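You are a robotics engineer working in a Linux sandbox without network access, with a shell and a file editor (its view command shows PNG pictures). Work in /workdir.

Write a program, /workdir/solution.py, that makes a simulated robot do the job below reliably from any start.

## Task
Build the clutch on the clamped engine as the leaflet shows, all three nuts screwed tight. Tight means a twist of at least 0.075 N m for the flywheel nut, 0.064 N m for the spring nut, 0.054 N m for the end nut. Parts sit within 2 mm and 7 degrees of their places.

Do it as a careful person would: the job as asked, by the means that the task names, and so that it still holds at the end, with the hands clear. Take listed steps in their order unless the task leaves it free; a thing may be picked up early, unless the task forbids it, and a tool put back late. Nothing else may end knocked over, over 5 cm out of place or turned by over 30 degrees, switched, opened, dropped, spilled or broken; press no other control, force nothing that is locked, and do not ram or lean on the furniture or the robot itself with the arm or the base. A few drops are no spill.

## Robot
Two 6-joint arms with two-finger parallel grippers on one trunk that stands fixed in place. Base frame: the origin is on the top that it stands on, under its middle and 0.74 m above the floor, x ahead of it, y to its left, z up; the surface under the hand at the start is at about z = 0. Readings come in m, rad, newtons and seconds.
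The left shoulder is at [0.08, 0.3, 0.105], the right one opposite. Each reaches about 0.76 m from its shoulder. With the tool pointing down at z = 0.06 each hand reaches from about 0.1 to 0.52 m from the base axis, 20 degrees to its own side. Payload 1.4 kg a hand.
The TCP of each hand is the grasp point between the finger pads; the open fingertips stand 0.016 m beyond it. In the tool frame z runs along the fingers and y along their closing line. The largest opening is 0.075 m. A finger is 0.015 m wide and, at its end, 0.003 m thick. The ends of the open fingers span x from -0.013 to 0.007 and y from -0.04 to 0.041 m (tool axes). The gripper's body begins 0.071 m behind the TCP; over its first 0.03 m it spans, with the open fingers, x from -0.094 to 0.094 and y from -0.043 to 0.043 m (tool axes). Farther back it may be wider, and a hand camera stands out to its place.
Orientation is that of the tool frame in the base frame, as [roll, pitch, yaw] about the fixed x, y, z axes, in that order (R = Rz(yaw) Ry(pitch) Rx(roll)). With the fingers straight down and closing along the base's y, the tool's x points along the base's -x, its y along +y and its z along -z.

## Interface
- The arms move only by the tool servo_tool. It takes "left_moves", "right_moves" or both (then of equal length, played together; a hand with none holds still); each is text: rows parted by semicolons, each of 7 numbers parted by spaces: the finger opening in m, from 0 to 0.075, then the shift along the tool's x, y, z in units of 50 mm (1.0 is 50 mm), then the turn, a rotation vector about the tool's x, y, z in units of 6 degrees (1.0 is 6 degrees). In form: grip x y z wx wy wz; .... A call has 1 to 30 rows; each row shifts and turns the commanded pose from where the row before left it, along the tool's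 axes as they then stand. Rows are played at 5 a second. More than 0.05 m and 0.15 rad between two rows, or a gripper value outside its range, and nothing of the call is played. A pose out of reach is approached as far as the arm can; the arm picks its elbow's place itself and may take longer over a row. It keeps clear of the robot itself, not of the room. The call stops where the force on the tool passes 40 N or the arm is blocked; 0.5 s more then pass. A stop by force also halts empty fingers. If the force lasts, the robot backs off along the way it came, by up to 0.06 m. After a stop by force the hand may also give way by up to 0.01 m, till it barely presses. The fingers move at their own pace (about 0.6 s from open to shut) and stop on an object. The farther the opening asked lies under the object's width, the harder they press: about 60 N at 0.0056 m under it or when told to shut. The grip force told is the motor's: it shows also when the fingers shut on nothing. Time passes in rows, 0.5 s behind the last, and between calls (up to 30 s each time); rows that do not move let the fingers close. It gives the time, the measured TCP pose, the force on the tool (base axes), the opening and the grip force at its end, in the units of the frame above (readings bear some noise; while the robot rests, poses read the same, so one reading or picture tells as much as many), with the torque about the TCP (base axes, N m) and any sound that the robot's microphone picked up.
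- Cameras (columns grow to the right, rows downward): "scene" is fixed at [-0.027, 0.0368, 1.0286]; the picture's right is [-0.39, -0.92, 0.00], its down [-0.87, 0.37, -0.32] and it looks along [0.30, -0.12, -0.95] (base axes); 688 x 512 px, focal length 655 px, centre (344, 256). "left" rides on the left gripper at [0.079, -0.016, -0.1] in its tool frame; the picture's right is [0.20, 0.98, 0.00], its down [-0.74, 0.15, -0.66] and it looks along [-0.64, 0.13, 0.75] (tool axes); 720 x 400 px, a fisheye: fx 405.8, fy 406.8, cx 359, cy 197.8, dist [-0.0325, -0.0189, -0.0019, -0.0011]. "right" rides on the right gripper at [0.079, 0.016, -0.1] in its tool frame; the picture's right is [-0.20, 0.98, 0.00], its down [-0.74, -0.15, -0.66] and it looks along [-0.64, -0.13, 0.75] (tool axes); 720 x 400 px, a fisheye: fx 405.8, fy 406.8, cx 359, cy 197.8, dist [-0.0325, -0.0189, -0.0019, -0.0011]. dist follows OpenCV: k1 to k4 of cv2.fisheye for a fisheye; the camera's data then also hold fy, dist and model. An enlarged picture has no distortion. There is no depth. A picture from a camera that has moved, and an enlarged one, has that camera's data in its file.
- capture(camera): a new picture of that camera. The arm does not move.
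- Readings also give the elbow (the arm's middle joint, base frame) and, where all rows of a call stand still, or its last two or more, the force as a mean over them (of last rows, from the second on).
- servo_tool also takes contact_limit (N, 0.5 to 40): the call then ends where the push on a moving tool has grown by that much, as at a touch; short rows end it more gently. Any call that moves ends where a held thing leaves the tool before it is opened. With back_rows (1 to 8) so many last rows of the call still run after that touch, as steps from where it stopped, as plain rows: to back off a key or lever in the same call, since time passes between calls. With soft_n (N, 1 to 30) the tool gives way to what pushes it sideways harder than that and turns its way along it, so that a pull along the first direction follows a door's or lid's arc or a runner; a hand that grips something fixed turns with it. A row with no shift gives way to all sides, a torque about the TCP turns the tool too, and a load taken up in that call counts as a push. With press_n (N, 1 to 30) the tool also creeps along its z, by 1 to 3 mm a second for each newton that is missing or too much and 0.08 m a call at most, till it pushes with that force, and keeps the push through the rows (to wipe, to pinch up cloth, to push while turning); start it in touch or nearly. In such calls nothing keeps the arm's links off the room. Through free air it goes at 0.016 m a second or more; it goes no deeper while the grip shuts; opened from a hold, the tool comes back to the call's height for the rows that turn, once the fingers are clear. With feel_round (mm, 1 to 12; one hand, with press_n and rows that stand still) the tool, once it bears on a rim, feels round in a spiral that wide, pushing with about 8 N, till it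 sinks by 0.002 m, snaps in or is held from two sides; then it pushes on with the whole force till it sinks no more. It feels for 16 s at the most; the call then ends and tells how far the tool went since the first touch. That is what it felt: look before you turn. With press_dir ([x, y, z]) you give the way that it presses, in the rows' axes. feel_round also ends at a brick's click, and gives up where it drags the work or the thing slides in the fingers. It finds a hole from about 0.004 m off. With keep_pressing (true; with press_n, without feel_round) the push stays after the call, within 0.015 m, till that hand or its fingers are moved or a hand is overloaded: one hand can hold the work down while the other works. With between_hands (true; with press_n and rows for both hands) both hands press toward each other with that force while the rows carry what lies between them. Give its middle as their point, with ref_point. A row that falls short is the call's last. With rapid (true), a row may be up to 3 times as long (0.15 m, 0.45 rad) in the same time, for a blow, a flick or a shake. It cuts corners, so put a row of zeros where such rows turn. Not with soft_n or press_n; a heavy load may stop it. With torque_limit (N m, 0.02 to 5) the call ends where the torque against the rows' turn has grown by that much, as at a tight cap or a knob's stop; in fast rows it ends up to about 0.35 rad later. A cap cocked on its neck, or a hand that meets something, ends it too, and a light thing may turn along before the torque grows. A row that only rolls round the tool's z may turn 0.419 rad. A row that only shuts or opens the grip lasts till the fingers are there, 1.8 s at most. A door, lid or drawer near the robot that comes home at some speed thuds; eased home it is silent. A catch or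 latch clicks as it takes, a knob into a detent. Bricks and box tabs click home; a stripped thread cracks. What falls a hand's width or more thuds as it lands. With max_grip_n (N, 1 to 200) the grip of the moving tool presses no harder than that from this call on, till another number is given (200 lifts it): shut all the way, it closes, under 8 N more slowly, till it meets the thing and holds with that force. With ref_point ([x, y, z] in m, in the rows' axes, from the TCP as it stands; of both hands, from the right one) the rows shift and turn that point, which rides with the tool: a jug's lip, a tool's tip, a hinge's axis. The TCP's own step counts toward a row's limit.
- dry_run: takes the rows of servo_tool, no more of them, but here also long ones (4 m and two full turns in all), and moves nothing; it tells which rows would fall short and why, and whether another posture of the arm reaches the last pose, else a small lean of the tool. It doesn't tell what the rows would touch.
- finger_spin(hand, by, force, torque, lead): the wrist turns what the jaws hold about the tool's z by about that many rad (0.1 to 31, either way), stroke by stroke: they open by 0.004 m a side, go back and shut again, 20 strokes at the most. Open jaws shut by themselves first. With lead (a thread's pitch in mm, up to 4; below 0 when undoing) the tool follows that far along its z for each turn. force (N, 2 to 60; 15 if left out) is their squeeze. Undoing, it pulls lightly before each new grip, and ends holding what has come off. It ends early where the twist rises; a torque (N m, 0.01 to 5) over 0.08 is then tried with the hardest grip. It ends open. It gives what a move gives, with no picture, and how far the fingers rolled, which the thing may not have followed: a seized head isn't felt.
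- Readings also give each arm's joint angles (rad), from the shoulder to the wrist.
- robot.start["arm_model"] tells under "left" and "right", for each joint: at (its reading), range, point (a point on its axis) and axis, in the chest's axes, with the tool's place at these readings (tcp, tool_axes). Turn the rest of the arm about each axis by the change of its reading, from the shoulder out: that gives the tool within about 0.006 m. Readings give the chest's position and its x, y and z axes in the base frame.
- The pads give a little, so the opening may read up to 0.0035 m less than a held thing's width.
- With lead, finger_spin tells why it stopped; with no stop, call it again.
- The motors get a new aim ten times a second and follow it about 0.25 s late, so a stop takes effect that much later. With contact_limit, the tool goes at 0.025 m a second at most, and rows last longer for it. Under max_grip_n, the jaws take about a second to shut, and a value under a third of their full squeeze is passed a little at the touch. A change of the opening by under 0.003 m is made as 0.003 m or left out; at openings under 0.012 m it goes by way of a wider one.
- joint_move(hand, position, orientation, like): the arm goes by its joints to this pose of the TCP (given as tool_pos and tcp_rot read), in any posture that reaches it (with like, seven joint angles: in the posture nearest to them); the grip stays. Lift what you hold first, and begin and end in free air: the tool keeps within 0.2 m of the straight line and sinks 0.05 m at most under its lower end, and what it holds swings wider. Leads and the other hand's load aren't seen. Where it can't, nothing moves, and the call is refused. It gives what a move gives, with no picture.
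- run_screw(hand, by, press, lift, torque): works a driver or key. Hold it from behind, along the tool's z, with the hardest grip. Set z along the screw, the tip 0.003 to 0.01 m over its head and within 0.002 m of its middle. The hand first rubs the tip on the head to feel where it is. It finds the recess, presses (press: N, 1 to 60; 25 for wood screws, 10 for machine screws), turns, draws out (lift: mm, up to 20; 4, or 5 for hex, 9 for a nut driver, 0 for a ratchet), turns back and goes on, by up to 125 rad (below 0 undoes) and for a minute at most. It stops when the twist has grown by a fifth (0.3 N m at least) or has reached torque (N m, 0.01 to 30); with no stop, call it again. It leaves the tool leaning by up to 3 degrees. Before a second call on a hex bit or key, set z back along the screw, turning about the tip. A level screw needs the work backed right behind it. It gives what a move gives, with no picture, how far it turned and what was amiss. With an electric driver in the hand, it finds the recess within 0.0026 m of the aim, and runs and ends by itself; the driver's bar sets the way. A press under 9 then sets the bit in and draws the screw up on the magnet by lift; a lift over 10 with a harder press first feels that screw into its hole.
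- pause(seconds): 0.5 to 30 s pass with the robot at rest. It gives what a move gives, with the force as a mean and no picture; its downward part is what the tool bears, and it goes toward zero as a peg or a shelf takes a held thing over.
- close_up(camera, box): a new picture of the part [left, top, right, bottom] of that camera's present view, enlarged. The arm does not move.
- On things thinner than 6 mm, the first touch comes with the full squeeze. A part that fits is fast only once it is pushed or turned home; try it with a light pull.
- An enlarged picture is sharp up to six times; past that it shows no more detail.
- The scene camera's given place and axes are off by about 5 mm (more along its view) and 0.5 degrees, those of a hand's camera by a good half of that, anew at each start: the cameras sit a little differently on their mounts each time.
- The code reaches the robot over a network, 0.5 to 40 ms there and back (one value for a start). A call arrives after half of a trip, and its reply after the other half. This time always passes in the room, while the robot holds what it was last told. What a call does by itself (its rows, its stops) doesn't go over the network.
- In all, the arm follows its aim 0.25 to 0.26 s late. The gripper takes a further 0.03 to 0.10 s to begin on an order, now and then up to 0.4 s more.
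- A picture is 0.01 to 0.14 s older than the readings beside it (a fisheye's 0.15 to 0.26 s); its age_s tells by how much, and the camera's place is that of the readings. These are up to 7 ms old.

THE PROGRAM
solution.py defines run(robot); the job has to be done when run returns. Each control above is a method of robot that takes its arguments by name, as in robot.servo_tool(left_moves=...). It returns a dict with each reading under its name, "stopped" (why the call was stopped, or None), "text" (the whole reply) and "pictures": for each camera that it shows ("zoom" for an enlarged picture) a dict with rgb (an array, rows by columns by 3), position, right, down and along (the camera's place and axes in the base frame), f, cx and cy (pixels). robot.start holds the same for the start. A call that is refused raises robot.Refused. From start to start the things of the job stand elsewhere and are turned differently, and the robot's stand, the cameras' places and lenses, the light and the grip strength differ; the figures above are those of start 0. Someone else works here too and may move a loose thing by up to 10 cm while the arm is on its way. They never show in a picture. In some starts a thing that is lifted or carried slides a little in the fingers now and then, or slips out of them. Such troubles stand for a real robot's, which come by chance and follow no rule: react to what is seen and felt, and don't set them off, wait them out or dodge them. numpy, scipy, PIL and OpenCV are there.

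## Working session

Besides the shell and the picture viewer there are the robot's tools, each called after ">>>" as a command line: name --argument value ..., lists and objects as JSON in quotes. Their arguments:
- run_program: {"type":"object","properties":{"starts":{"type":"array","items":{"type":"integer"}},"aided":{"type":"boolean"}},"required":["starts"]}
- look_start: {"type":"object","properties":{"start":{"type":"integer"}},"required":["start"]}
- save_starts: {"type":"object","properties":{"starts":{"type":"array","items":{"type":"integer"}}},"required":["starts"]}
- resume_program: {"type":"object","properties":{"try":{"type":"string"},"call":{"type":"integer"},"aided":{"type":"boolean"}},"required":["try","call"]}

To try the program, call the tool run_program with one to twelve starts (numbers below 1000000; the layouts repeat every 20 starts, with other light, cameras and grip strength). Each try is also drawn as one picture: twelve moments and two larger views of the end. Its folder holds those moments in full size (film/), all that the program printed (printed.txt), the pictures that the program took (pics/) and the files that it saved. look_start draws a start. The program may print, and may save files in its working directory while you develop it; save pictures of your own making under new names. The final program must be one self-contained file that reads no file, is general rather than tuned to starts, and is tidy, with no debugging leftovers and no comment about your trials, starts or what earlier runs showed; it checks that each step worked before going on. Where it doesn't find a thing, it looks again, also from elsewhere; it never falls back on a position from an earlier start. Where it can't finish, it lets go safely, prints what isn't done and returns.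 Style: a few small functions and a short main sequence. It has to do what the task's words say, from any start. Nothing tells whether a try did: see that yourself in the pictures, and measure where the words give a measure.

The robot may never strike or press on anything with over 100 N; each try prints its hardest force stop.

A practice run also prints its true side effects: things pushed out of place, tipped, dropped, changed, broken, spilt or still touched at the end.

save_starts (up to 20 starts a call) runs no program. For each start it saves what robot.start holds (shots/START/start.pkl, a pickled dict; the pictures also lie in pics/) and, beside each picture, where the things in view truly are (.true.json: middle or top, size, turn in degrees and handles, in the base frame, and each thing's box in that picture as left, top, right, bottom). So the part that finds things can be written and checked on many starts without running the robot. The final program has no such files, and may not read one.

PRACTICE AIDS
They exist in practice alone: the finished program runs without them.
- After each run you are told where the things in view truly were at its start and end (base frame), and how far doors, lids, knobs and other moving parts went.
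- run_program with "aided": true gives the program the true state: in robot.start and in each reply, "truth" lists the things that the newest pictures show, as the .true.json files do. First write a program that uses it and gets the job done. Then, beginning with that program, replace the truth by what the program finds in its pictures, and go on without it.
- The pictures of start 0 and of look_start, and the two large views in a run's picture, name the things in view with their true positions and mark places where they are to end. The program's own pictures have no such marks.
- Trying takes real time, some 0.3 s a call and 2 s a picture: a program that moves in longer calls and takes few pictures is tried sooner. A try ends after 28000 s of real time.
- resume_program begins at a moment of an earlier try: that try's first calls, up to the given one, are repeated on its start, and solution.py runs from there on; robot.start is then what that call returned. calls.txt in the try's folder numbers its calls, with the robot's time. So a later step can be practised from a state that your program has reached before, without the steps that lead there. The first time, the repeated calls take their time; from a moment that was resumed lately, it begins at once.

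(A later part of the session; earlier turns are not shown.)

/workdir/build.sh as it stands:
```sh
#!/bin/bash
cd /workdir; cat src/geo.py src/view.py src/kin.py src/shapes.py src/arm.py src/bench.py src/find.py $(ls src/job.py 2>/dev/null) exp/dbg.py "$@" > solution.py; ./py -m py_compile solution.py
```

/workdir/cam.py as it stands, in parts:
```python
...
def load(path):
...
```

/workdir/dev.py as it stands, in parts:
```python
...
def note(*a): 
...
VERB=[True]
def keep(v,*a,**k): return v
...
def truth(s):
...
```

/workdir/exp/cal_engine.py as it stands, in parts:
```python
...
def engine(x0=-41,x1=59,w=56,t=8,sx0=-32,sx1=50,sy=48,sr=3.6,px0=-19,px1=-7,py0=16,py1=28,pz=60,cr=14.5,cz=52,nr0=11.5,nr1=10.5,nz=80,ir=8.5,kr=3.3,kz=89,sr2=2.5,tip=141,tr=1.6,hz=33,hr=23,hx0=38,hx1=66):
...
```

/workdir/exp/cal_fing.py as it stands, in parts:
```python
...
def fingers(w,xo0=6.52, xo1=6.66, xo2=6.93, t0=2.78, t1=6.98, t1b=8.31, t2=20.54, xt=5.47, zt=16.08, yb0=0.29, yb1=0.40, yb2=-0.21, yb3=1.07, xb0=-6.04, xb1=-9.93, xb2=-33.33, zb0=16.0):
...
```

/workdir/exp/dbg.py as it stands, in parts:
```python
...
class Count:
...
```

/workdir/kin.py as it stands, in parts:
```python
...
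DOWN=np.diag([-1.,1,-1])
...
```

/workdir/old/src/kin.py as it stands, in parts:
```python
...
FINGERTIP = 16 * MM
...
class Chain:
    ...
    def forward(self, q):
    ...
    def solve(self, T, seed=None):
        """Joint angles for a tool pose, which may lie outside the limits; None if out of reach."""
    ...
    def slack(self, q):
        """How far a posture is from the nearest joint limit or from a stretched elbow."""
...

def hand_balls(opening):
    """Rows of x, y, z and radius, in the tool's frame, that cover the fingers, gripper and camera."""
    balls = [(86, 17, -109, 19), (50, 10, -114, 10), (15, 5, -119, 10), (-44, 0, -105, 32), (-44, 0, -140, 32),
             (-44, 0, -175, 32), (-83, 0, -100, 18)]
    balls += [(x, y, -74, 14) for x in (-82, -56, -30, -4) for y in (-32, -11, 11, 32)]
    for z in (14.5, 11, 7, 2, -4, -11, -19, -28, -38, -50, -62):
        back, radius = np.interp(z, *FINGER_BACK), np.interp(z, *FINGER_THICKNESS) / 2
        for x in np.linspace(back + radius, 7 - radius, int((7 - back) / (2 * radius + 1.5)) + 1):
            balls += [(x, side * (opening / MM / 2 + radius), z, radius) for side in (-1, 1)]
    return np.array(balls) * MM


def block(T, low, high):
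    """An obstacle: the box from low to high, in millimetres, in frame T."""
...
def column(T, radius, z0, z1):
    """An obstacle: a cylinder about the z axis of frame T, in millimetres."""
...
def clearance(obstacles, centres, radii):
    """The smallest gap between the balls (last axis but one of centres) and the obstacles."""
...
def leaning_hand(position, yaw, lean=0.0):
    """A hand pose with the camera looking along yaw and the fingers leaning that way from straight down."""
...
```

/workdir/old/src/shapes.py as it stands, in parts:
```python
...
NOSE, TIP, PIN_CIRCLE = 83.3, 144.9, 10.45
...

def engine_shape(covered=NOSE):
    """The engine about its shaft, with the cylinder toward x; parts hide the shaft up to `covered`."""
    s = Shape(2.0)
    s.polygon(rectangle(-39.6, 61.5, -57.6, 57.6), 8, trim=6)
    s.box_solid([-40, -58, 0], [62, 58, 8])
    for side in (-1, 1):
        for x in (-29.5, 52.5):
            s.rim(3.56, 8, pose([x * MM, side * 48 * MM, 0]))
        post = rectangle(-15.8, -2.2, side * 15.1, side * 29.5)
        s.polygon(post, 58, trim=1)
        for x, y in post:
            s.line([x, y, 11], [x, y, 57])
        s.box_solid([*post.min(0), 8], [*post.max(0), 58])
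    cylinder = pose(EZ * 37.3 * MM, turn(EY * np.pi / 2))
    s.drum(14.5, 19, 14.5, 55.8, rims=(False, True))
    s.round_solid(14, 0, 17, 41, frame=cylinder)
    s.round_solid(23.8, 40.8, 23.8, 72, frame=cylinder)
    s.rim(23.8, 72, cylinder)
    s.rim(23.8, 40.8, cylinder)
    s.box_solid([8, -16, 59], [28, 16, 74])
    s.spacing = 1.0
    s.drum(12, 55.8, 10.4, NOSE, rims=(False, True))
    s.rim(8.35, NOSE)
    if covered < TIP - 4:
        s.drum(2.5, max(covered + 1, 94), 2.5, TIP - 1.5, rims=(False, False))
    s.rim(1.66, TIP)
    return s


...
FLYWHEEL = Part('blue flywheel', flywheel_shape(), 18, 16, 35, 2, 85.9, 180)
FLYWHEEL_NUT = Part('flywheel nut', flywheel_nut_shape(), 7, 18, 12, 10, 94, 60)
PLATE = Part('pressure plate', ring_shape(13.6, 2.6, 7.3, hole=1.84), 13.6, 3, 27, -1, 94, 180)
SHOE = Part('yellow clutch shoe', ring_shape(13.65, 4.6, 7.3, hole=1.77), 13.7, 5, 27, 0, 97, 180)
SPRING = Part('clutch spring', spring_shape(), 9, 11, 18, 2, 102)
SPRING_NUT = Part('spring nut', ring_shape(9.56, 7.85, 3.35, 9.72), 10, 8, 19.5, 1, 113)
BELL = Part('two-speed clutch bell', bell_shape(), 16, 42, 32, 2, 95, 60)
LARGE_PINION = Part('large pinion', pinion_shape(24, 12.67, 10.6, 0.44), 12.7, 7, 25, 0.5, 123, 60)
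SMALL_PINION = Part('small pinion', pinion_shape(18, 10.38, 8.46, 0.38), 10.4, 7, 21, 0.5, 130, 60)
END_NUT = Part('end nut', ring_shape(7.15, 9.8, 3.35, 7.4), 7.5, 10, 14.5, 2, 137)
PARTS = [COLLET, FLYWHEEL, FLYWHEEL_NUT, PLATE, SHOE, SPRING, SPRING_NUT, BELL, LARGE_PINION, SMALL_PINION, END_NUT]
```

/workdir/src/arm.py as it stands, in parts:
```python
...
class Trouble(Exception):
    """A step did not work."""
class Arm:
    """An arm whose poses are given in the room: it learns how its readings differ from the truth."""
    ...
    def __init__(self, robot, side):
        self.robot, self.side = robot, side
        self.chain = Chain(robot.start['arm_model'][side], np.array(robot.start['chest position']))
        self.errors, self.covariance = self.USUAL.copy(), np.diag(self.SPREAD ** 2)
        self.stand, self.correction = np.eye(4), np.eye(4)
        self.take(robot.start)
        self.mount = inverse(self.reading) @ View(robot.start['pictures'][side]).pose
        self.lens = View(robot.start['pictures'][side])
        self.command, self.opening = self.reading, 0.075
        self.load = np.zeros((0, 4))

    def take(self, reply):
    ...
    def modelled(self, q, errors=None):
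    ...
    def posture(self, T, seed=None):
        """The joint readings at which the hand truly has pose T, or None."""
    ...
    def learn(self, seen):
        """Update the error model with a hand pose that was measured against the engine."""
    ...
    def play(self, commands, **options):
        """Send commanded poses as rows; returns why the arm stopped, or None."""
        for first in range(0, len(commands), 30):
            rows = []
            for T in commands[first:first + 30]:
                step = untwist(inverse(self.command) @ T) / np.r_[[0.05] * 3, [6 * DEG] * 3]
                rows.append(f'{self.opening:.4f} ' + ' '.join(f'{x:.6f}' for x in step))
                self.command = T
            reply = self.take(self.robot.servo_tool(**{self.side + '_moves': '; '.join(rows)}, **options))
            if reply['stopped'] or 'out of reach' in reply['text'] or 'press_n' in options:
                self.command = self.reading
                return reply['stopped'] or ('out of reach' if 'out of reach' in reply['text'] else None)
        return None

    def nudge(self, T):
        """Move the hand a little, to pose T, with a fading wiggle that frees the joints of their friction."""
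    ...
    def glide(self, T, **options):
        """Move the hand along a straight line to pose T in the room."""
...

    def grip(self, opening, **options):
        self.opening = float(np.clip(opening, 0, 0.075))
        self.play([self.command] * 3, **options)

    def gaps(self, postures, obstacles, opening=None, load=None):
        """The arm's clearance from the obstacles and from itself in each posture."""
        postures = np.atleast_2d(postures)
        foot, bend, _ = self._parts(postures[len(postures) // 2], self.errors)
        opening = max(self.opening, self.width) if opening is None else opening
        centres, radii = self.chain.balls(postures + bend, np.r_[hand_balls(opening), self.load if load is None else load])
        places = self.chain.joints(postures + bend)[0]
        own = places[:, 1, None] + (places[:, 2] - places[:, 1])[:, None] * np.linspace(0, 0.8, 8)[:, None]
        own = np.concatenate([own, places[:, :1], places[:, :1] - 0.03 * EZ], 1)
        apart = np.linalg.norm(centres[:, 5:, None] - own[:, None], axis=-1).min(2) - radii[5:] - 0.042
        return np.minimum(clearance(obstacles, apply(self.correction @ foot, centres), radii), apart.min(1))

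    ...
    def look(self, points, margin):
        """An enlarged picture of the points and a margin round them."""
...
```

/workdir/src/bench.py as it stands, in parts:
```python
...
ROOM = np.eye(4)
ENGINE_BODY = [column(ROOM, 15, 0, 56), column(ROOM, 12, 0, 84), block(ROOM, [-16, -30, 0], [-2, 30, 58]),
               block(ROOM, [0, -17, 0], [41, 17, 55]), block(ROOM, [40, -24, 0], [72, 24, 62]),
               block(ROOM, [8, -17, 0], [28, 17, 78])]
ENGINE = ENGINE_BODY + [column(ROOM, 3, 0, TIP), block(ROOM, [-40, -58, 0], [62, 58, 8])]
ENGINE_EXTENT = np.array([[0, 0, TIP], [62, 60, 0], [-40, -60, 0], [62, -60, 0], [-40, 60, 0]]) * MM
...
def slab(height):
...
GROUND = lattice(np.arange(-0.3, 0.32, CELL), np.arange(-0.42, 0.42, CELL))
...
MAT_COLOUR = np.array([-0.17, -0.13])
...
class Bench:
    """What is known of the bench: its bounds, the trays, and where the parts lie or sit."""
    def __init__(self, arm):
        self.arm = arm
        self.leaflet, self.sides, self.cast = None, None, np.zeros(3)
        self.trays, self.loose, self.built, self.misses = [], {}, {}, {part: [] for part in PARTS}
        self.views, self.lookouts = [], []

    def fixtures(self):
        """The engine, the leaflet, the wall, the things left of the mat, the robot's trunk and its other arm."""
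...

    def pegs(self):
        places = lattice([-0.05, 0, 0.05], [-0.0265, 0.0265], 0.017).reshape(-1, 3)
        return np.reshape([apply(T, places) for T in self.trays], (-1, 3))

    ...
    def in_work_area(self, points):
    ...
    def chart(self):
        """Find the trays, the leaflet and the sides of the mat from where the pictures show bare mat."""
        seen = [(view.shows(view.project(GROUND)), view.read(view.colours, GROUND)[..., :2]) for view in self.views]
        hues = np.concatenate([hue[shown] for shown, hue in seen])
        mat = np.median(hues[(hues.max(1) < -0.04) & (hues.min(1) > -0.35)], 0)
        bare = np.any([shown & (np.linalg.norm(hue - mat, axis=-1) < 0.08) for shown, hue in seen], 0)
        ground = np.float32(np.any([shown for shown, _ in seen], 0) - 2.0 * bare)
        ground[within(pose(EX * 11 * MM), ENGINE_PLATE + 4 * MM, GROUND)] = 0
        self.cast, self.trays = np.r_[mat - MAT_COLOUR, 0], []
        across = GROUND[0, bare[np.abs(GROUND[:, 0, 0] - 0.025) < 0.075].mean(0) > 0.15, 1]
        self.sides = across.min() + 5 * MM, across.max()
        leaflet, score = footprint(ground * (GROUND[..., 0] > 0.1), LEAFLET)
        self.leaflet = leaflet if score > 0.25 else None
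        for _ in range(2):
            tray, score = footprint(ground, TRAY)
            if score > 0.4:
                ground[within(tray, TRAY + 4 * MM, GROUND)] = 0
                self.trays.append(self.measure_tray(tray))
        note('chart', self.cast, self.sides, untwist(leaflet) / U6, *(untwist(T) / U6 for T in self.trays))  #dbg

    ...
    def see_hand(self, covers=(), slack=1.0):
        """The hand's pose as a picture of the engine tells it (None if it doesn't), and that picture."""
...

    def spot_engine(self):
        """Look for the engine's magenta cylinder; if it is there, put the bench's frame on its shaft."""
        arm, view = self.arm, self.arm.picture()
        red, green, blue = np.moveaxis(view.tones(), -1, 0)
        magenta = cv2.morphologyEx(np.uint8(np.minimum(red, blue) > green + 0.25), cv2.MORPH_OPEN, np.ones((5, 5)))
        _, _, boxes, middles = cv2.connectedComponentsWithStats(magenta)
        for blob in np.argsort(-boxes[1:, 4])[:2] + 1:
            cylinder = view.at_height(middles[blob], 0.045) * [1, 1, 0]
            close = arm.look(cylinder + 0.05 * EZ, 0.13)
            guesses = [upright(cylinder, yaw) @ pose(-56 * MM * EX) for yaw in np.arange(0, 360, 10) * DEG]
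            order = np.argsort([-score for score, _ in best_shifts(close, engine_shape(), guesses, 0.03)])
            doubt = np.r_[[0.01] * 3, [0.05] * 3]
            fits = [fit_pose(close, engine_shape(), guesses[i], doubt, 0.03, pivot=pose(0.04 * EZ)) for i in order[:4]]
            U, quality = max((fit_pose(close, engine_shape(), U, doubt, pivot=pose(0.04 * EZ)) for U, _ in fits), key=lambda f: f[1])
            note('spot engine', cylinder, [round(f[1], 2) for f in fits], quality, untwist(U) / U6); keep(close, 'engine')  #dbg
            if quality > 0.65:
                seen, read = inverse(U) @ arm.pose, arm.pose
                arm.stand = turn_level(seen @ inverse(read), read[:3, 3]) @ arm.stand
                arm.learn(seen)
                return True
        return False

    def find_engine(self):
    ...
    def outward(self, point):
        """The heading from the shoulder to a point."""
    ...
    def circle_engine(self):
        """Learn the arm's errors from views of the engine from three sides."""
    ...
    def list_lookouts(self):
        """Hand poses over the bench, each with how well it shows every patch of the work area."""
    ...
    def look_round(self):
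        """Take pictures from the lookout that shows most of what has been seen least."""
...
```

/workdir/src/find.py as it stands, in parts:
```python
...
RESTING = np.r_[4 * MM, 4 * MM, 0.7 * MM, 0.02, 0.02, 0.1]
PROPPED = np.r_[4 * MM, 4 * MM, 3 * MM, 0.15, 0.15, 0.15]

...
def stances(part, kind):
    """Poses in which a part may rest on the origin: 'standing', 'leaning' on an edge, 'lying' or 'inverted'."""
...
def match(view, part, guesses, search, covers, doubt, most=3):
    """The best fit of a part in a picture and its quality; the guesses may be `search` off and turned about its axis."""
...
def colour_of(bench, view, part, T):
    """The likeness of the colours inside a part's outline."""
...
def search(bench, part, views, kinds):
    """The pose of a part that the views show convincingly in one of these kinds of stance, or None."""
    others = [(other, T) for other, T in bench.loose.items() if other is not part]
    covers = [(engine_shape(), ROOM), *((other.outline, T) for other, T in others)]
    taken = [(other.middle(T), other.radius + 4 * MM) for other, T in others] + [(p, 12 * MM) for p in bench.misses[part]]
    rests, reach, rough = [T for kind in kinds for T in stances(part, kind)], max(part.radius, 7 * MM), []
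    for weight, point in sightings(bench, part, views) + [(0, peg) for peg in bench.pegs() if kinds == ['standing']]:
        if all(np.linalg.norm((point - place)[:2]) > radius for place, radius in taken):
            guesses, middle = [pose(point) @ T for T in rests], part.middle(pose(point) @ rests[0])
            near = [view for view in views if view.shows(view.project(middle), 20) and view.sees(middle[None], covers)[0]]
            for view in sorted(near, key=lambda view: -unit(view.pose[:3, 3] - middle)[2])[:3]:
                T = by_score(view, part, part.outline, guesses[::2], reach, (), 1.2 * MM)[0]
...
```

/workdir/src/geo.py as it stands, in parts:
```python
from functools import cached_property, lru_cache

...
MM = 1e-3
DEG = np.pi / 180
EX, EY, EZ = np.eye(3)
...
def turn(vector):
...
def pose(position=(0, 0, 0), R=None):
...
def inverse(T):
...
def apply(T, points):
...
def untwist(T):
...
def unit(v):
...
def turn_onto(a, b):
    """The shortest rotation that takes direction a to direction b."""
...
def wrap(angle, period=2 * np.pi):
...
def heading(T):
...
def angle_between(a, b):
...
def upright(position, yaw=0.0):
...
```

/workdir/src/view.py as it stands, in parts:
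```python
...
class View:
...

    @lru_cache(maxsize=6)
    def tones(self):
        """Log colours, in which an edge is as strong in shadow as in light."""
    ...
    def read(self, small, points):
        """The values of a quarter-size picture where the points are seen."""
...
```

```bash
cd /workdir && ./py - <<'E'
s=open('src/bench.py').read()
s=s.replace('''    def pegs(self):''','''    def obstacles(self, but=None):
        """Everything except one part. Tops that parts rest on count a little low, since fingertips may touch them."""
        things = [*self.fixtures(), slab(-2), *(block(T, [-78, -55, 0], [78, 55, 7]) for T in self.trays)]
        own = self.loose.get(but, ROOM)[:3, 3]
        things += [column(pose(peg), 6, -17, 7) for peg in self.pegs() if np.linalg.norm(peg - own) > 10 * MM]
        return things + [thing for part, T in {**self.loose, **self.built}.items() if part is not but for thing in part.obstacles(T)]

    def covers(self, but=None):
        """What may hide a part from the camera."""
        return [(engine_shape(), ROOM), *((part.outline, T) for part, T in {**self.loose, **self.built}.items() if part is not but)]

    def pegs(self):''')
s=s.replace("block(ROOM, [-40, -58, 0], [62, 58, 8])]","block(ROOM, [-40, -58, 0], [62, 58, 6])]")
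s=s.replace('''    def spot_engine(self):''','''    def fix(self, covers=(), learn=False):
        """Correct the hand's pose by a picture of the engine; returns whether that worked."""
        arm = self.arm
        seen, _ = self.see_hand(covers, 1.5)
        if seen is not None:
            if learn:
                arm.learn(seen)
            arm.correction = seen @ inverse(arm.modelled(arm.q))
        return seen is not None

    def spot_engine(self):''')
open('src/bench.py','w').write(s)

s=open('src/find.py').read()
s=s.replace('''    covers = [(engine_shape(), ROOM), *((other.outline, T) for other, T in others)]
''','').replace("    rests, reach, rough = [T for kind in kinds for T in stances(part, kind)], max(part.radius, 7 * MM), []","    rests, covers = [T for kind in kinds for T in stances(part, kind)], bench.covers(part)\n    reach, rough = max(part.radius, 7 * MM), []")
s+='''

def search_stances(bench, part, views, unusual):
    usual = [['lying'], ['standing']] if part is FLYWHEEL_NUT else [['standing'], ['leaning']]
    for kinds in usual + ([['lying']] if unusual and part is not FLYWHEEL_NUT else []):
        T = search(bench, part, views, kinds)
        if T is not None:
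            bench.loose[part] = T
            note('found', part.name, kinds, part.middle(T) / MM, versus(part, T))  #dbg
            return True
    return False


def survey(bench):
    """Find the engine, learn the arm's errors on it, and find the things round it."""
    bench.find_engine()
    bench.circle_engine()
    bench.list_lookouts()
    while np.mean(bench.unseen > 0.5) > 0.03 and len(bench.views) < 30:
        bench.look_round()
    bench.chart()
    for part in sorted(PARTS, key=lambda part: -np.linalg.norm(part.colour[:2]) - part.radius * 10):
        search_stances(bench, part, bench.views, False)


def locate(bench, part):
    """Look round until a part that is not where it was thought to be is found."""
    views = []
    for _ in range(14):
        views += bench.look_round()
        if search_stances(bench, part, views[-9:], True):
            return
    raise Trouble(f'the {part.name} was not found')


def inspect(bench, part, reach):
    """Measure a loose part again from close by; it is forgotten if the picture does not show it."""
    T, covers = bench.loose.pop(part), bench.covers(part)
    view, middle = bench.arm.look(apply(T, [[0, 0, 0], EZ * part.height]), part.radius + reach + 2 * MM), part.middle(T)
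    yaws = (0, -15, 15, 180, 165, 195) if T[2, 2] < 0.5 and reach > 4 * MM else (0,)
    guesses = [upright(middle, yaw * DEG) @ pose(-middle) @ T for yaw in yaws]
    U, quality = match(view, part, guesses, reach, covers, STANDING if T[2, 2] > np.cos(4 * DEG) else PROPPED)
    note('  inspect', round(quality, 2), round(colour_of(bench, view, part, U), 2), untwist(inverse(T) @ U) / U6, versus(part, U)); keep(view, 'inspect', name=part.name, fit=U, quality=quality)  #dbg
    if quality < 0.62 or colour_of(bench, view, part, U) < 0.15:
        raise Trouble(f'the {part.name} is not where it was')
    bench.loose[part] = U
    return U


'''
s=s.replace("PROPPED = ","STANDING = np.r_[3 * MM, 3 * MM, 1.5 * MM, 0.01, 0.01, 0.1]\nPROPPED = ",1)
open('src/find.py','w').write(s)

s=open('src/arm.py').read()
s=s.replace('''            if reply['stopped'] or 'out of reach' in reply['text'] or 'press_n' in options:
                self.command = self.reading
''','''            if self.part and self.width < 3 * MM:
                self.command = self.reading
                raise Trouble(f'the {self.part.name} has slipped out of the fingers')
            if reply['stopped'] or 'out of reach' in reply['text']:
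                note('  STOP', reply['stopped'], reply['text'][:200].replace('\\n', ' | '))  #dbg
                self.command = self.reading
''')
s=s.replace("        self.load = np.zeros((0, 4))\n","        self.part, self.held = None, np.eye(4)\n")
s=s.replace('''    def gaps(self, postures, obstacles, opening=None, load=None):
        """The arm's clearance from the obstacles and from itself in each posture."""''','''    def gaps(self, postures, obstacles, opening=None):
        """The arm's clearance from the obstacles and from itself in each posture; as it is, or empty at an opening."""''')
s=s.replace('''        opening = max(self.opening, self.width) if opening is None else opening
        centres, radii = self.chain.balls(postures + bend, np.r_[hand_balls(opening), self.load if load is None else load])
''','''        hand = hand_balls(max(self.opening, self.width) if opening is None else opening)
        if self.part and opening is None:
            hand = np.r_[hand, self.part.balls(self.held)]
        centres, radii = self.chain.balls(postures + bend, hand)
''')
s=s.replace('''    def grip(self, opening, **options):''','''    def settle(self, T, tolerance=0.6 * MM, tries=4):
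        """Nudge the hand until it rests at pose T."""
        for _ in range(tries):
            self.nudge(T)
            error = self.pose[:3, 3] - T[:3, 3]
            if np.linalg.norm(error * [1, 1, 0.6]) < tolerance:
                break

    def grip(self, opening, **options):''')
open('src/arm.py','w').write(s)

s=open('src/kin.py').read()
s=s.replace("def hand_balls(opening):","@lru_cache(maxsize=32)\ndef hand_balls(opening):")
open('src/kin.py','w').write(s)

s=open('src/shapes.py').read()
s=s.replace('''        return [column(T, radius, 0, top) for radius, top in self.body]
''','''        return [column(T, radius, 0, top) for radius, top in self.body]

    def balls(self, T):
        """Rows of x, y, z and radius that cover the part's rims."""
        rims = [(self.body[0][0], 1.5), *((radius, top - 1.5) for radius, top in self.body)]
        points = [[(radius - 1.5) * np.cos(a), (radius - 1.5) * np.sin(a), z] for radius, z in rims for a in np.arange(12) * np.pi / 6]
        return np.c_[apply(T, np.array(points) * MM), np.full(len(points), 1.5 * MM)]
''')
s=s.replace("def engine_shape(","@lru_cache\ndef engine_shape(")
s=s.replace("LARGE_PINION, SMALL_PINION, END_NUT]\n","""LARGE_PINION, SMALL_PINION, END_NUT]
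KEYS = {PLATE: FLYWHEEL, SHOE: FLYWHEEL, LARGE_PINION: BELL, SMALL_PINION: BELL}
TIGHT = {FLYWHEEL_NUT: 0.075, SPRING_NUT: 0.064, END_NUT: 0.054}
PITCH, THREAD = 0.8 * MM, 4.8 * MM
""")
open('src/shapes.py','w').write(s)
E
cat > src/job.py <<'E'
# ---------------------------------------------------------------- planning grips

Grip = namedtuple('Grip', 'cost hand opening way')
OVER_TIP = (TIP + 7) * MM


def hand_at(point, yaw, lean, deep=0.0):
    """A hand pose with the fingertips `deep` beyond a point."""
    return leaning_hand(point, yaw, lean) @ pose([-2 * MM * np.clip(lean / 0.3, -1, 1), 0, deep - FINGERTIP])


def rest_height(part):
    """Where a part's foot comes to rest when it is put on the shaft."""
    return part.seat + THREAD * (part in TIGHT)


def strain(arm, poses, obstacles, opening, slack, gap):
    """A cost for going through hand poses, infinite if one leaves less slack in the joints or less gap than given."""
    postures = [arm.posture(poses[0])]
    while len(postures) < len(poses) and arm.chain.slack(postures[-1]) >= slack:
        postures.append(arm.posture(poses[len(postures)], postures[-1]))
    least = min(arm.chain.slack(q) for q in postures)
    if least < slack:
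        return np.inf
    room = arm.gaps(postures, obstacles, opening).min()
    return np.inf if room < gap else 0.2 * abs(postures[0][5]) + 4 * max(0.25 - least, 0) + 100 * max(gap + 3 * MM - room, 0)


def best_seat(bench, part, hand, slack):
    """The cost and the part's yaw of the best way down the shaft for a hand pose in the part's frame."""
    yaws = np.arange(0, 2 * np.pi - 0.01, part.period if part in KEYS else 15 * DEG)
    yaws += heading(bench.built[KEYS[part]]) if part in KEYS else bench.outward(np.zeros(3)) - heading(hand @ pose(R=DOWN))
    obstacles = bench.obstacles(part)
    return min((strain(bench.arm, [upright(EZ * z, yaw) @ hand for z in (OVER_TIP, rest_height(part) + 3 * MM)],
                       obstacles, part.girth + 12 * MM, slack, -1 * MM), yaw) for yaw in yaws)


def ways_to_grip(part, T):
    """Yield a cost, a hand pose in the part's frame and the width there, for a part at pose T."""
    if T[2, 2] > 0.7:
        for lean in np.array([0, 10, 20, 30, 40, -15, -30]) * DEG:
            for yaw in np.arange(0, 360, 15) * DEG:
                for higher in (0, 2 * MM) if part.height > 6 * MM else (0,):
                    yield 2 * abs(lean) + 150 * higher, hand_at(EZ * (part.tips + higher), yaw, lean), part.girth
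    else:
        z = 0.56 * part.height
        across = 2 * MM * next(radius for radius, top in part.body if top * MM > z)
        for quarter in range(4):
            point, width = (part.middle(T), part.height) if quarter % 2 else (apply(T, EZ * z), across)
            for lean in np.array([0, 10, -10, 20, -20, 28, -28, -32, 36, 40, 44]) * DEG:
                hand = hand_at(point, np.arctan2(T[1, 2], T[0, 2]) + quarter * np.pi / 2, lean, 2 * MM)
                yield abs(lean) + 3 * (quarter % 2), inverse(T) @ hand, width


def approach(bench, part, T, hand, width, obstacles):
    """The best way to bring the open fingers round a part, as a grip; its cost is infinite if there is none."""
    arm, H, best = bench.arm, T @ hand, Grip(np.inf, hand, 0, EZ)
    if arm.chain.slack(arm.posture(H)) < 0.06:
        return best
    on_peg = T[2, 3] > 13 * MM and T[2, 2] > 0.99
    for rank, way in enumerate([EZ * max(0.035, 0.055 - T[2, 3]), EZ * 0.025] + [-0.04 * H[:3, 2]] * (not on_peg)):
        sight = np.linspace(part.middle(T), (pose(way) @ H @ arm.mount)[:3, 3], 20)[2:]
        hidden = 3 * (clearance(ENGINE_BODY, sight, 0) < 4 * MM)
        for spare in np.array([16, 10, 6]) * MM:
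            cost = strain(arm, [pose(way * s) @ H for s in (0, 0.3, 0.65, 1)], obstacles, width + spare, 0.06, 1.5 * MM)
            if cost < np.inf:
                best = min(best, Grip(cost + hidden + 0.3 * rank + 60 * (16 * MM - spare), hand, width + spare, way), key=lambda g: g.cost)
            if best.cost < 0.6:
                return best
    return best


def best_grip(bench, part, T, after):
    """The cheapest grip on a part at pose T, or None; `after` gives the cost of going on from a hand pose on it."""
    obstacles, best = bench.obstacles(part), Grip(np.inf, None, 0, EZ)
    for cost, hand, width in sorted(ways_to_grip(part, T), key=lambda way: way[0]):
        if cost < best.cost:
            grip = approach(bench, part, T, hand, width, obstacles)
            if cost + grip.cost < best.cost:
                best = min(best, grip._replace(cost=cost + grip.cost + after(hand)), key=lambda g: g.cost)
    return best if best.cost < np.inf else None


def direct_grip(bench, part, T):
    """A grip with which a part can go straight on the shaft, or None."""
    known = {}

    def after(hand):
        key = tuple(np.round(hand[2] if part not in KEYS else hand.ravel(), 4))
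        if key not in known:
            known[key] = best_seat(bench, part, hand, 0.1)[0]
        return known[key]

    return best_grip(bench, part, T, after) if T[2, 2] > 0.7 else None


def tilt_left(hand):
    """How far, about the closing line, a part stays tilted when a hand with this pose on it sets it on the mat."""
    if abs(hand[2, 1]) > 0.5:
        return np.pi / 2
    lean = np.arctan2(-hand[2, 0], -hand[2, 2])
    return lean - np.clip(lean, -35 * DEG, 47 * DEG)


def standing_grip(bench, part, T):
    """A grip with which a part can be stood on the mat, or None."""
    return best_grip(bench, part, T, lambda hand: 8 * abs(tilt_left(hand)) if abs(tilt_left(hand)) < 20 * DEG else np.inf)


def free_spots(bench):
    """Points of the mat with room round them, the handiest first."""
    points = GROUND[::7, ::7][bench.bare[::7, ::7] & bench.in_work_area(GROUND[::7, ::7])]
    room = clearance([thing for thing in bench.obstacles() if thing[2][0] < 1], points[:, None] + 4 * MM * EZ, 0)
    radius = np.linalg.norm((points - apply(bench.arm.base, bench.arm.chain.points[0]))[:, :2], axis=1)
    spots = []
    for i in np.argsort(0.15 * np.abs(radius - 0.3) - np.minimum(room, 0.07)):
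        if room[i] > 0.03 and all(np.linalg.norm(points[i] - spot) > 0.04 for spot in spots):
            spots.append(points[i])
    return spots[:8]


def best_lay(bench, part):
    """A pose on the mat for the part in hand from which the job can go on, standing if the grip allows."""
    arm, hand = bench.arm, inverse(bench.arm.held)
    tilt = tilt_left(hand)
    stands = abs(tilt) < 24 * DEG
    R = turn(hand[:3, 1] * tilt) if stands else turn_onto(unit(arm.held[:3, 2]), unit((DOWN @ arm.held[:3, 2]) * [1, 1, 0]) @ DOWN)
    if not stands:
        R = DOWN @ R @ arm.held[:3, :3]
    middle = pose(R=R) @ pose(-EZ * part.height / 2)
    lay = pose(EZ * (1.5 * MM - part.balls(middle)[:, 2].min())) @ middle
    obstacles, fallback = bench.obstacles(), None
    for spot in free_spots(bench):
        lays = [upright(spot, yaw) @ lay for yaw in np.arange(0, 360, 15) * DEG]
        costs = [strain(arm, [pose(EZ * z) @ T @ hand for z in (0, 0.03)], obstacles, arm.width + 16 * MM, 0.08, 1 * MM) for T in lays]
        for i in [i for i in np.argsort(costs) if costs[i] < np.inf]:
            fallback = lays[i] if fallback is None else fallback
            if direct_grip(bench, part, upright(spot, heading(lays[i]))) if stands else standing_grip(bench, part, lays[i]):
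                return lays[i]
    if fallback is None:
        raise Trouble(f'there is no room to set the {part.name} down')
    return fallback


# ---------------------------------------------------------------- taking and setting down

def travel(bench, T):
    bench.arm.correction = np.eye(4)
    bench.arm.travel(T, bench.obstacles() + [slab(30)])


def plan_grip(bench, part):
    T = bench.loose[part]
    grip = direct_grip(bench, part, T) or standing_grip(bench, part, T) or best_grip(bench, part, T, lambda hand: 0)
    if grip is None:
        raise Trouble(f'there is no way to grip the {part.name}')
    note(part.name, 'grip', round(grip.cost, 2), 'lean', round(angle_between((T @ grip.hand)[:3, 2], -EZ) / DEG), 'open', grip.opening, grip.way)  #dbg
    return grip


def look_in_hand(arm):
    """Measure how the part sits between the fingers."""
    part, guess = arm.part, arm.pose @ arm.held
    view = arm.look(apply(guess, [[0, 0, 0], EZ * part.height]), part.radius + 7 * MM)
    doubt = np.r_[[1.5 * MM] * 3, 0.04, 0.04, 0.1]
    T, quality = match(view, part, [guess], 3 * MM, (), doubt)
    if quality < 0.72:
        tips = [arm.pose @ pose(EZ * 0.012, turn(EY * tip * DEG)) @ pose(-EZ * 0.012) @ arm.held for tip in range(-40, 41, 10)]
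        T, quality = max((T, quality), match(view, part, tips, 8 * MM, (), 3 * doubt), key=lambda fit: fit[1])
    note('  held', round(quality, 2), untwist(inverse(guess) @ T) / U6, 'y', round(part.middle(inverse(arm.pose) @ T)[1] / MM, 2), arm.width, versus(part, T)); keep(view, 'held', name=part.name, fit=T, quality=quality, hand=arm.pose)  #dbg
    if quality < 0.55:
        raise Trouble(f'the {part.name} is not seen in the fingers')
    held, middle = inverse(arm.pose) @ T, part.middle(inverse(arm.pose) @ T)
    square = turn_onto(held[:3, 2], held[:3, 2] * [1, 0, 1]) if abs(held[1, 2]) < 0.15 else np.eye(3)
    arm.held = pose(middle, square) @ pose(-middle) @ held


def close_on(arm, part, T):
    """Shut the fingers on a part at pose T."""
    arm.grip(0, max_grip_n=15 if part is SPRING else 25)
    arm.grip(0)
    arm.part, arm.held = part, inverse(arm.pose) @ T


def pick(bench, part):
    """Take a loose part, after looking at it from close by."""
    arm, grip = bench.arm, None
    for _ in range(4):
        planned, grip = bench.loose[part], plan_grip(bench, part)
        arm.grip(grip.opening)
        travel(bench, pose(grip.way) @ planned @ grip.hand)
        if np.hypot(*planned[:2, 3]) < 0.09:
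            bench.fix()
        T = inspect(bench, part, 9 * MM)
        T = T @ upright(0, -np.round(heading(inverse(planned) @ T) / (part.period or 1e-6)) * (part.period or 1e-6))
        change = untwist(inverse(planned) @ T)
        if np.linalg.norm(change[:3]) < 7 * MM and np.linalg.norm(change[3:5]) < 6 * DEG and abs(change[5]) < 8 * DEG:
            break
    hand = inverse(T) @ pose(part.middle(T) - part.middle(planned)) @ planned @ grip.hand if T[2, 2] < 0.7 else grip.hand
    near = pose(unit(grip.way) * max(8 * MM, min(part.height - part.tips, 12 * MM))) @ T @ hand
    arm.glide(pose(grip.way) @ T @ hand)
    if arm.glide(near, step=6 * MM, contact_limit=12):
        raise Trouble(f'something is in the way to the {part.name}')
    arm.nudge(near)
    U = inspect(bench, part, 3 * MM)
    H = pose(part.middle(U) - part.middle(T)) @ T @ hand
    arm.glide(H, step=4 * MM)
    arm.settle(H, 0.8 * MM)
    note('  at', untwist(inverse(H) @ arm.pose) / U6, arm.force)  #dbg
    close_on(arm, part, bench.loose.pop(part))
    arm.glide(pose(grip.way) @ arm.pose, step=6 * MM)
    look_in_hand(arm)


def open_up(arm, spare):
    arm.part, arm.command = None, arm.reading
    arm.grip(arm.width + spare)


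def set_down(bench):
    """Set the part in hand on a free spot of the mat."""
    arm, part = bench.arm, bench.arm.part
    T = best_lay(bench, part)
    note('lay', part.middle(T) / MM, 'tilt', round(np.arccos(T[2, 2]) / DEG))  #dbg
    H = T @ inverse(arm.held)
    travel(bench, pose(EZ * 0.03) @ H)
    arm.glide(pose(EZ * 4 * MM) @ H, step=6 * MM, contact_limit=10)
    arm.nudge(pose(EZ * 3 * MM) @ H)
    arm.glide(pose(-EZ * 4 * MM) @ H, step=2 * MM, rest=2)
    note('  down', untwist(inverse(T) @ arm.pose @ arm.held) / U6, arm.force)  #dbg
    open_up(arm, 16 * MM)
    arm.glide(pose(EZ * 0.03) @ arm.pose, step=6 * MM)
    bench.loose[part] = upright([*T[:2, 3], 0], heading(T)) if T[2, 2] > 0.7 else T
    inspect(bench, part, 12 * MM)


# ---------------------------------------------------------------- building on the shaft

def line_up(bench, S):
    """Bring the part in hand to pose S on the shaft's axis, by pictures of it and of the engine."""
    arm = bench.arm
    arm.nudge(S @ inverse(arm.held))
    look_in_hand(arm)
    for k in range(4):
        if not bench.fix([(arm.part.outline, arm.pose @ arm.held)], learn=k == 0):
            raise Trouble('the engine is not seen')
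        off = (arm.pose @ arm.held)[:2, 3] - S[:2, 3]
        note('  off', untwist(inverse(S) @ arm.pose @ arm.held) / U6, versus(arm.part, arm.pose @ arm.held))  #dbg
        if np.linalg.norm(off) < 0.45 * MM:
            return
        arm.settle(S @ inverse(arm.held), 0.4 * MM)


def press_down(arm, S, z, spare):
    """Lower the part in hand along the axis of S to the height z, wiggling it if it catches."""
    def aim(height, side=(0, 0), yaw=0.0):
        return upright([*S[:2, 3] + side, height], heading(S) + yaw) @ inverse(arm.held)

    def height():
        return (arm.pose @ arm.held)[2, 3]

    arm.glide(aim(z - spare), step=3 * MM, contact_limit=10)
    for size in (0.5, 1.0):
        note('  pressed', round(z / MM, 1), round(height() / MM, 1), arm.force, versus(arm.part, arm.pose @ arm.held))  #dbg
        if height() < z + 2.5 * MM:
            return True
        turns = np.arange(24) * np.pi / 4
        poses = [aim(height() - 5 * MM, 3.5 * MM * size * np.array([np.cos(a), np.sin(a)]) * np.sin(a / 6), 0.16 * size * np.sin(0.67 * a))
                 for a in turns]
        arm.play([arm.chain.forward(arm.posture(T, arm.q)) for T in poses])
        arm.glide(aim(z - spare), step=3 * MM, contact_limit=10)
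    note('  pressed finally', round(z / MM, 1), round(height() / MM, 1), arm.force)  #dbg
    return height() < z + 2.5 * MM


def put_on_shaft(bench, yaw):
    """Thread the part in hand on the shaft and take it down to its place."""
    arm, part = bench.arm, bench.arm.part
    travel(bench, upright(EZ * OVER_TIP, yaw) @ inverse(arm.held))
    edges = [TIP * MM] + [part.meets] * (part.meets > 0)
    for edge, end in zip(edges, [part.meets + 3 * MM] * (part.meets > 0) + [rest_height(part)]):
        for side in np.array([0, 1, -1, 2, -2]) * MM:
            S = upright(side * unit(arm.pose[:3, 0] * [1, 1, 0]) + EZ * (edge + 3.5 * MM), yaw)
            arm.glide(S @ inverse(arm.held), step=4 * MM)
            line_up(bench, S)
            first = max(edge - 6 * MM, end)
            if press_down(arm, S, first, 2 * MM) and (first == end or press_down(arm, upright(0, yaw), end, 2 * MM)):
                break
        else:
            break
    open_up(arm, 12 * MM)
    bench.built[part] = upright(EZ * rest_height(part), yaw)


def measure_on_shaft(bench, part):
    """Find how high a part sits on the shaft, and how it is turned; returns whether it is seen there."""
    arm, T = bench.arm, bench.built[part]
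    bench.fix()
    view, covers = arm.look([T[:3, 3], T[:3, 3] + EZ * (part.height + 8 * MM)], part.radius + 4 * MM), bench.covers(part)[1:]
    guesses = [pose(EZ * rise * MM) @ T for rise in (-3, 0, 3, 6, 9, 12)]
    U, quality = match(view, part, guesses, 2 * MM, covers, np.r_[0.7 * MM, 0.7 * MM, 2 * MM, 0.02, 0.02, 0.1])
    eye, ray = view.pose[:3, 3], part.middle(U) - view.pose[:3, 3]
    middle = eye - ray * (eye[:2] @ ray[:2]) / (ray[:2] @ ray[:2])
    bench.built[part] = upright(EZ * (middle[2] - part.height / 2), heading(U))
    note('  on shaft', round(quality, 2), untwist(U) / U6, 'z', round(bench.built[part][2, 3] / MM, 1), versus(part, bench.built[part])); keep(view, 'seat', name=part.name, fit=U, quality=quality)  #dbg
    return quality > 0.5 and np.hypot(*middle[:2]) < 2 * MM


def sweep(arm, start, end, **options):
    """Turn the hand round the shaft; start and end give the fingertips' height, the yaw and the lean."""
    q, path = arm.q, []
    for z, yaw, lean in np.linspace(start, end, int(np.abs(np.subtract(end, start)) @ [15, 8, 8]) + 2)[1:]:
        q = arm.posture(hand_at(EZ * z, yaw, lean), q)
        path.append(arm.chain.forward(q))
    return arm.play(path, **options)


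def round_shaft(bench):
    """The fingertips' height, the yaw and the lean of the hand at the shaft."""
    H, out = bench.arm.pose, bench.outward(np.zeros(3))
    return apply(H, EZ * FINGERTIP)[2], out + wrap(heading(H @ pose(R=DOWN)) - out), np.arcsin(-H[2, 0])


def tighten(bench, part):
    """Screw a nut down, stroke by stroke, until the twist has risen well over what is asked."""
    arm, out, span = bench.arm, bench.outward(np.zeros(3)), 1.7
    lean = 0.1 if part is END_NUT else 0.0
    force = TIGHT[part] * 2.6 / (0.45 * part.girth)
    z, tight = bench.built[part][2, 3], 0
    arm.grip(part.girth + 20 * MM)
    for stroke in range(30):
        start = z + part.tips + 1 * MM, out + span, lean
        sweep(arm, round_shaft(bench), start)
        arm.grip(part.girth + 10 * MM)
        arm.nudge(hand_at(EZ * start[0], *start[1:]))
        if stroke == 0:
            bench.fix(learn=True)
            arm.correction = np.eye(4)
            arm.nudge(hand_at(EZ * start[0], *start[1:]))
        arm.grip(0, max_grip_n=force)
        arm.grip(0)
        width, z = arm.width, max(z - PITCH * span / np.pi, part.seat)
        stop = sweep(arm, start, (z + part.tips + 1 * MM, out - span, lean), torque_limit=1.5 * TIGHT[part])
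        note('  stroke', stroke, stop, width, arm.reply['right_finger_force'], 'yaw', round((round_shaft(bench)[1] - out) / DEG, 1), 'tz', arm.reply['right_torque'][2], 'lag', round((arm.q[5] - arm.chain.solve(arm.command, arm.q)[5]) / DEG, 2), truth_of(part), truth_of(FLYWHEEL))  #dbg
        open_up(arm, 10 * MM)
        tight = tight + 1 if stop else 0
        if tight >= 2:
            break
    sweep(arm, round_shaft(bench), (z + part.tips + 1 * MM, out, lean))
    bench.built[part] = upright(EZ * z)
    measure_on_shaft(bench, part)


def leave_shaft(bench):
    """Open the fingers wide and rise over the shaft's tip."""
    arm = bench.arm
    arm.grip(0.055)
    z, yaw, lean = round_shaft(bench)
    H = pose(EZ * max(OVER_TIP + 3 * MM - z, 0)) @ arm.pose
    if arm.chain.slack(arm.posture(H, arm.q)) > 0:
        arm.glide(H, step=10 * MM)
    else:
        sweep(arm, (z, yaw, lean), (OVER_TIP + 3 * MM, bench.outward(np.zeros(3)), 0.3))


def install(bench, part):
    arm = bench.arm
    for _ in range(8):
        if part not in bench.loose:
            locate(bench, part)
        pick(bench, part)
        cost, yaw = best_seat(bench, part, inverse(arm.held), 0.03)
        if cost == np.inf or tilt_left(inverse(arm.held)):
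            set_down(bench)
            continue
        put_on_shaft(bench, yaw)
        measure_on_shaft(bench, part)
        if part in TIGHT:
            tighten(bench, part)
        if part is FLYWHEEL_NUT:
            measure_on_shaft(bench, FLYWHEEL)
        leave_shaft(bench)
        return
E
sed -i 's/^from functools import/from collections import namedtuple\nfrom functools import/' src/geo.py
./py - <<'E'
s=open('/workdir/src/bench.py').read()
s=s.replace("self.cast, self.trays = np.r_[mat - MAT_COLOUR, 0], []","self.bare, self.cast, self.trays = bare, np.r_[mat - MAT_COLOUR, 0], []").replace("self.leaflet, self.sides, self.cast = None, None, np.zeros(3)","self.leaflet, self.sides, self.bare, self.cast = None, None, None, np.zeros(3)")
open('/workdir/src/bench.py','w').write(s)
E
cat >> exp/dbg.py <<'E'
ORIGIN=[None]
def set_origin(arm):
    e=apply(inverse(arm.base),np.zeros(3)); ORIGIN[0]=np.array([.3355+.05*round((e[0]-.3355)/.05),-.131+.05*round((e[1]+.131)/.05),0])
def truth_of(part):
    t=ROBOT[0].truth.get(part.name) if ROBOT[0] else None
    return '' if t is None else f"<z{t['foot_top_z'][0]*1000:.0f} y{t['yaw']:.0f} t{t['tilt']}>"
def versus(part,T):
    t=ROBOT[0].truth.get(part.name) if ROBOT[0] else None
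    if t is None or ORIGIN[0] is None: return ''
    e=(part.middle(T)+ORIGIN[0]-t['centre'])/MM
    return f"<err {e[0]:.1f} {e[1]:.1f} {e[2]:.1f} yaw {wrap(heading(T)-t['yaw']*DEG,part.period)/DEG if part.period else 0:.0f} z{t['foot_top_z'][0]*1000:.0f} t{t['tilt']}>"
def save_state(b,tag):
    r=ROBOT[0]; nm=lambda d:{p.name:v for p,v in d.items()}
    A={k:v for k,v in b.arm.__dict__.items() if k not in('robot','chain','lens','part')}
    B={k:v for k,v in b.__dict__.items() if k not in('arm','views','loose','built','misses')}
    pickle.dump((A,b.arm.part and b.arm.part.name,B,nm(b.loose),nm(b.built),nm(b.misses),r.n,r.truth,NP[0],r.start,ORIGIN[0]),open(f'state_{tag}.pkl','wb')); note('STATE',tag,'call',r.n,'real',round(time.time()-T0),'cpu',round(time.process_time()))
def load_state(robot,path):
    A,held,B,loose,built,misses,n,tr,NP[0],first,ORIGIN[0]=pickle.load(open(path,'rb')); N={p.name:p for p in PARTS}; un=lambda d:{N[k]:v for k,v in d.items()}
    r=Count(robot,n); r.start=first; r.truth={**tr,**r.truth}; arm=Arm(r,'right'); arm.__dict__.update(A); arm.part=N.get(held)
    b=Bench(arm); b.__dict__.update(B); b.loose,b.built,b.misses=un(loose),un(built),un(misses); return b
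E
cat > exp/j1.py <<'E'
def run(robot):
    robot=Count(robot); arm=Arm(robot,'right'); arm.take(robot.pause(seconds=0.5)); arm.command=arm.reading
    b=Bench(arm); _c=b.circle_engine
    def ce(): _c(); set_origin(arm)
    b.circle_engine=ce; survey(b); del b.circle_engine; save_state(b,'00')
    for i,part in enumerate(PARTS):
        install(b,part); save_state(b,f'{i+1:02d}')
E
cat > /tmp/p.py <<'E'
from dev import *
VERB[0]=False
for run in sys.argv[1:]:
    b,C,T=survey(run); b.arm.part=None; b.chart()
    for p in sorted(PARTS, key=lambda part: -np.linalg.norm(part.colour[:2]) - part.radius * 10): search_stances(b,p,b.views,False)
    VERB[0]=True; print(run)
    for p in PARTS:
        t=time.time()
        try:
            g=plan_grip(b,p); P=b.loose.pop(p); ok=best_seat(b,p,g.hand,0.03)[0]<np.inf and not tilt_left(g.hand)
            if not ok:
                b.arm.part,b.arm.held,b.arm.width=p,inverse(g.hand),p.girth; L=best_lay(b,p); print('   lay',p.middle(L)*1000,np.arccos(L[2,2])/DEG,'hand lean',angle_between((L@g.hand)[:3,2],-EZ)/DEG,tilt_left(g.hand)/DEG); b.arm.part=None
        except Trouble as e: print('TROUBLE',e); b.loose.pop(p)
        b.built[p]=upright(EZ*p.seat,0.7); print('      t',round(time.time()-t,1))
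    VERB[0]=False
E
./py /tmp/p.py 024_start12 024_start8 > /tmp/o1 2>&1 & ./py /tmp/p.py 024_start15 024_start16 > /tmp/o2 2>&1; wait; cat /tmp/o1 /tmp/o2 | tr '\n' '~' | sed 's/~      t/ t/g' | tr '~' '\n'
```

```text
024_start12
brass collet grip 0.48 lean 11 open 0.03 [0.   0.   0.04] t 0.6
blue flywheel grip 0.83 lean 7 open 0.051 [0.   0.   0.05] t 4.6
TROUBLE there is no way to grip the flywheel nut t 3.3
pressure plate grip 0.66 lean 10 open 0.043 [0.   0.   0.04] t 0.7
yellow clutch shoe grip 0.68 lean 10 open 0.043 [0.   0.   0.04] t 0.8
clutch spring grip 0.57 lean 4 open 0.034 [0.   0.   0.05] t 2.7
spring nut grip 0.51 lean 9 open 0.036 [0.   0.   0.04] t 0.6
two-speed clutch bell grip 0.6 lean 10 open 0.048 [0.   0.   0.05] t 1.9
large pinion grip 0.59 lean 10 open 0.041 [0.   0.   0.04] t 1.4
small pinion grip 0.55 lean 10 open 0.037 [0.   0.   0.04] t 1.5
end nut grip 0.54 lean 11 open 0.03 [0.   0.   0.04] t 1.5
024_start8
brass collet grip 0.7 lean 19 open 0.03 [0.   0.   0.04] t 0.7
blue flywheel grip 0.8 lean 11 open 0.051 [0.   0.   0.05] t 3.7
flywheel nut grip 0.36 lean 0 open 0.028 [0.   0.   0.05]
   lay [-188.     70.      6.82] 90.0 hand lean 4.519392690864208 47.51939269086421 t 6.3
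pressure plate grip 0.81 lean 21 open 0.043 [0.   0.   0.04] t 1.0
yellow clutch shoe grip 0.96 lean 20 open 0.043 [0.   0.   0.04] t 1.4
clutch spring grip 0.9 lean 10 open 0.034 [0.   0.   0.06] t 4.1
spring nut grip 0.74 lean 9 open 0.036 [0.   0.   0.04] t 1.4
two-speed clutch bell grip 0.8 lean 12 open 0.048 [0.   0.   0.05] t 2.3
large pinion grip 0.75 lean 20 open 0.041 [0.   0.   0.04] t 1.6
small pinion grip 1.08 lean 30 open 0.037 [0.   0.   0.04] t 0.9
end nut grip 1.06 lean 29 open 0.03 [0.   0.   0.04] t 0.9
024_start15
brass collet grip 0.7 lean 21 open 0.03 [0.   0.   0.04] t 1.6
blue flywheel grip 0.89 lean 19 open 0.051 [0.   0.   0.05] t 2.3
TROUBLE there is no way to grip the flywheel nut t 3.3
pressure plate grip 0.86 lean 20 open 0.043 [0.   0.   0.04] t 1.1
yellow clutch shoe grip 0.76 lean 20 open 0.043 [0.   0.   0.04] t 1.5
clutch spring grip 1.2 lean 18 open 0.034 [0.   0.   0.03] t 1.8
spring nut grip 0.71 lean 20 open 0.036 [0.   0.   0.04] t 2.5
two-speed clutch bell grip 1.33 lean 31 open 0.048 [0.   0.   0.05] t 1.0
large pinion grip 0.74 lean 20 open 0.041 [0.   0.   0.04] t 2.5
small pinion grip 0.74 lean 20 open 0.037 [0.   0.   0.04] t 2.5
end nut grip 0.72 lean 23 open 0.03 [0.   0.   0.04] t 2.1
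024_start16
brass collet grip 0.5 lean 10 open 0.03 [0.   0.   0.04] t 1.2
blue flywheel grip 0.61 lean 9 open 0.051 [0.   0.   0.05] t 3.1
flywheel nut grip 3.24 lean 0 open 0.034 [0.   0.   0.05]
   lay [-118.    140.      6.84] 90.0 hand lean 1.2972627539887192 90.0 t 3.1
pressure plate grip 0.68 lean 11 open 0.043 [0.   0.   0.04] t 0.7
yellow clutch shoe grip 0.62 lean 11 open 0.043 [0.   0.   0.04] t 0.8
clutch spring grip 0.8 lean 15 open 0.034 [0.   0.   0.06] t 3.2
spring nut grip 0.54 lean 10 open 0.036 [0.   0.   0.04] t 1.4
two-speed clutch bell grip 0.55 lean 11 open 0.048 [0.   0.   0.05] t 2.2
large pinion grip 0.54 lean 10 open 0.041 [0.   0.   0.04] t 1.2
small pinion grip 0.79 lean 20 open 0.037 [0.   0.   0.04] t 1.6
end nut grip 0.72 lean 21 open 0.03 [0.   0.   0.04] t 1.7
```

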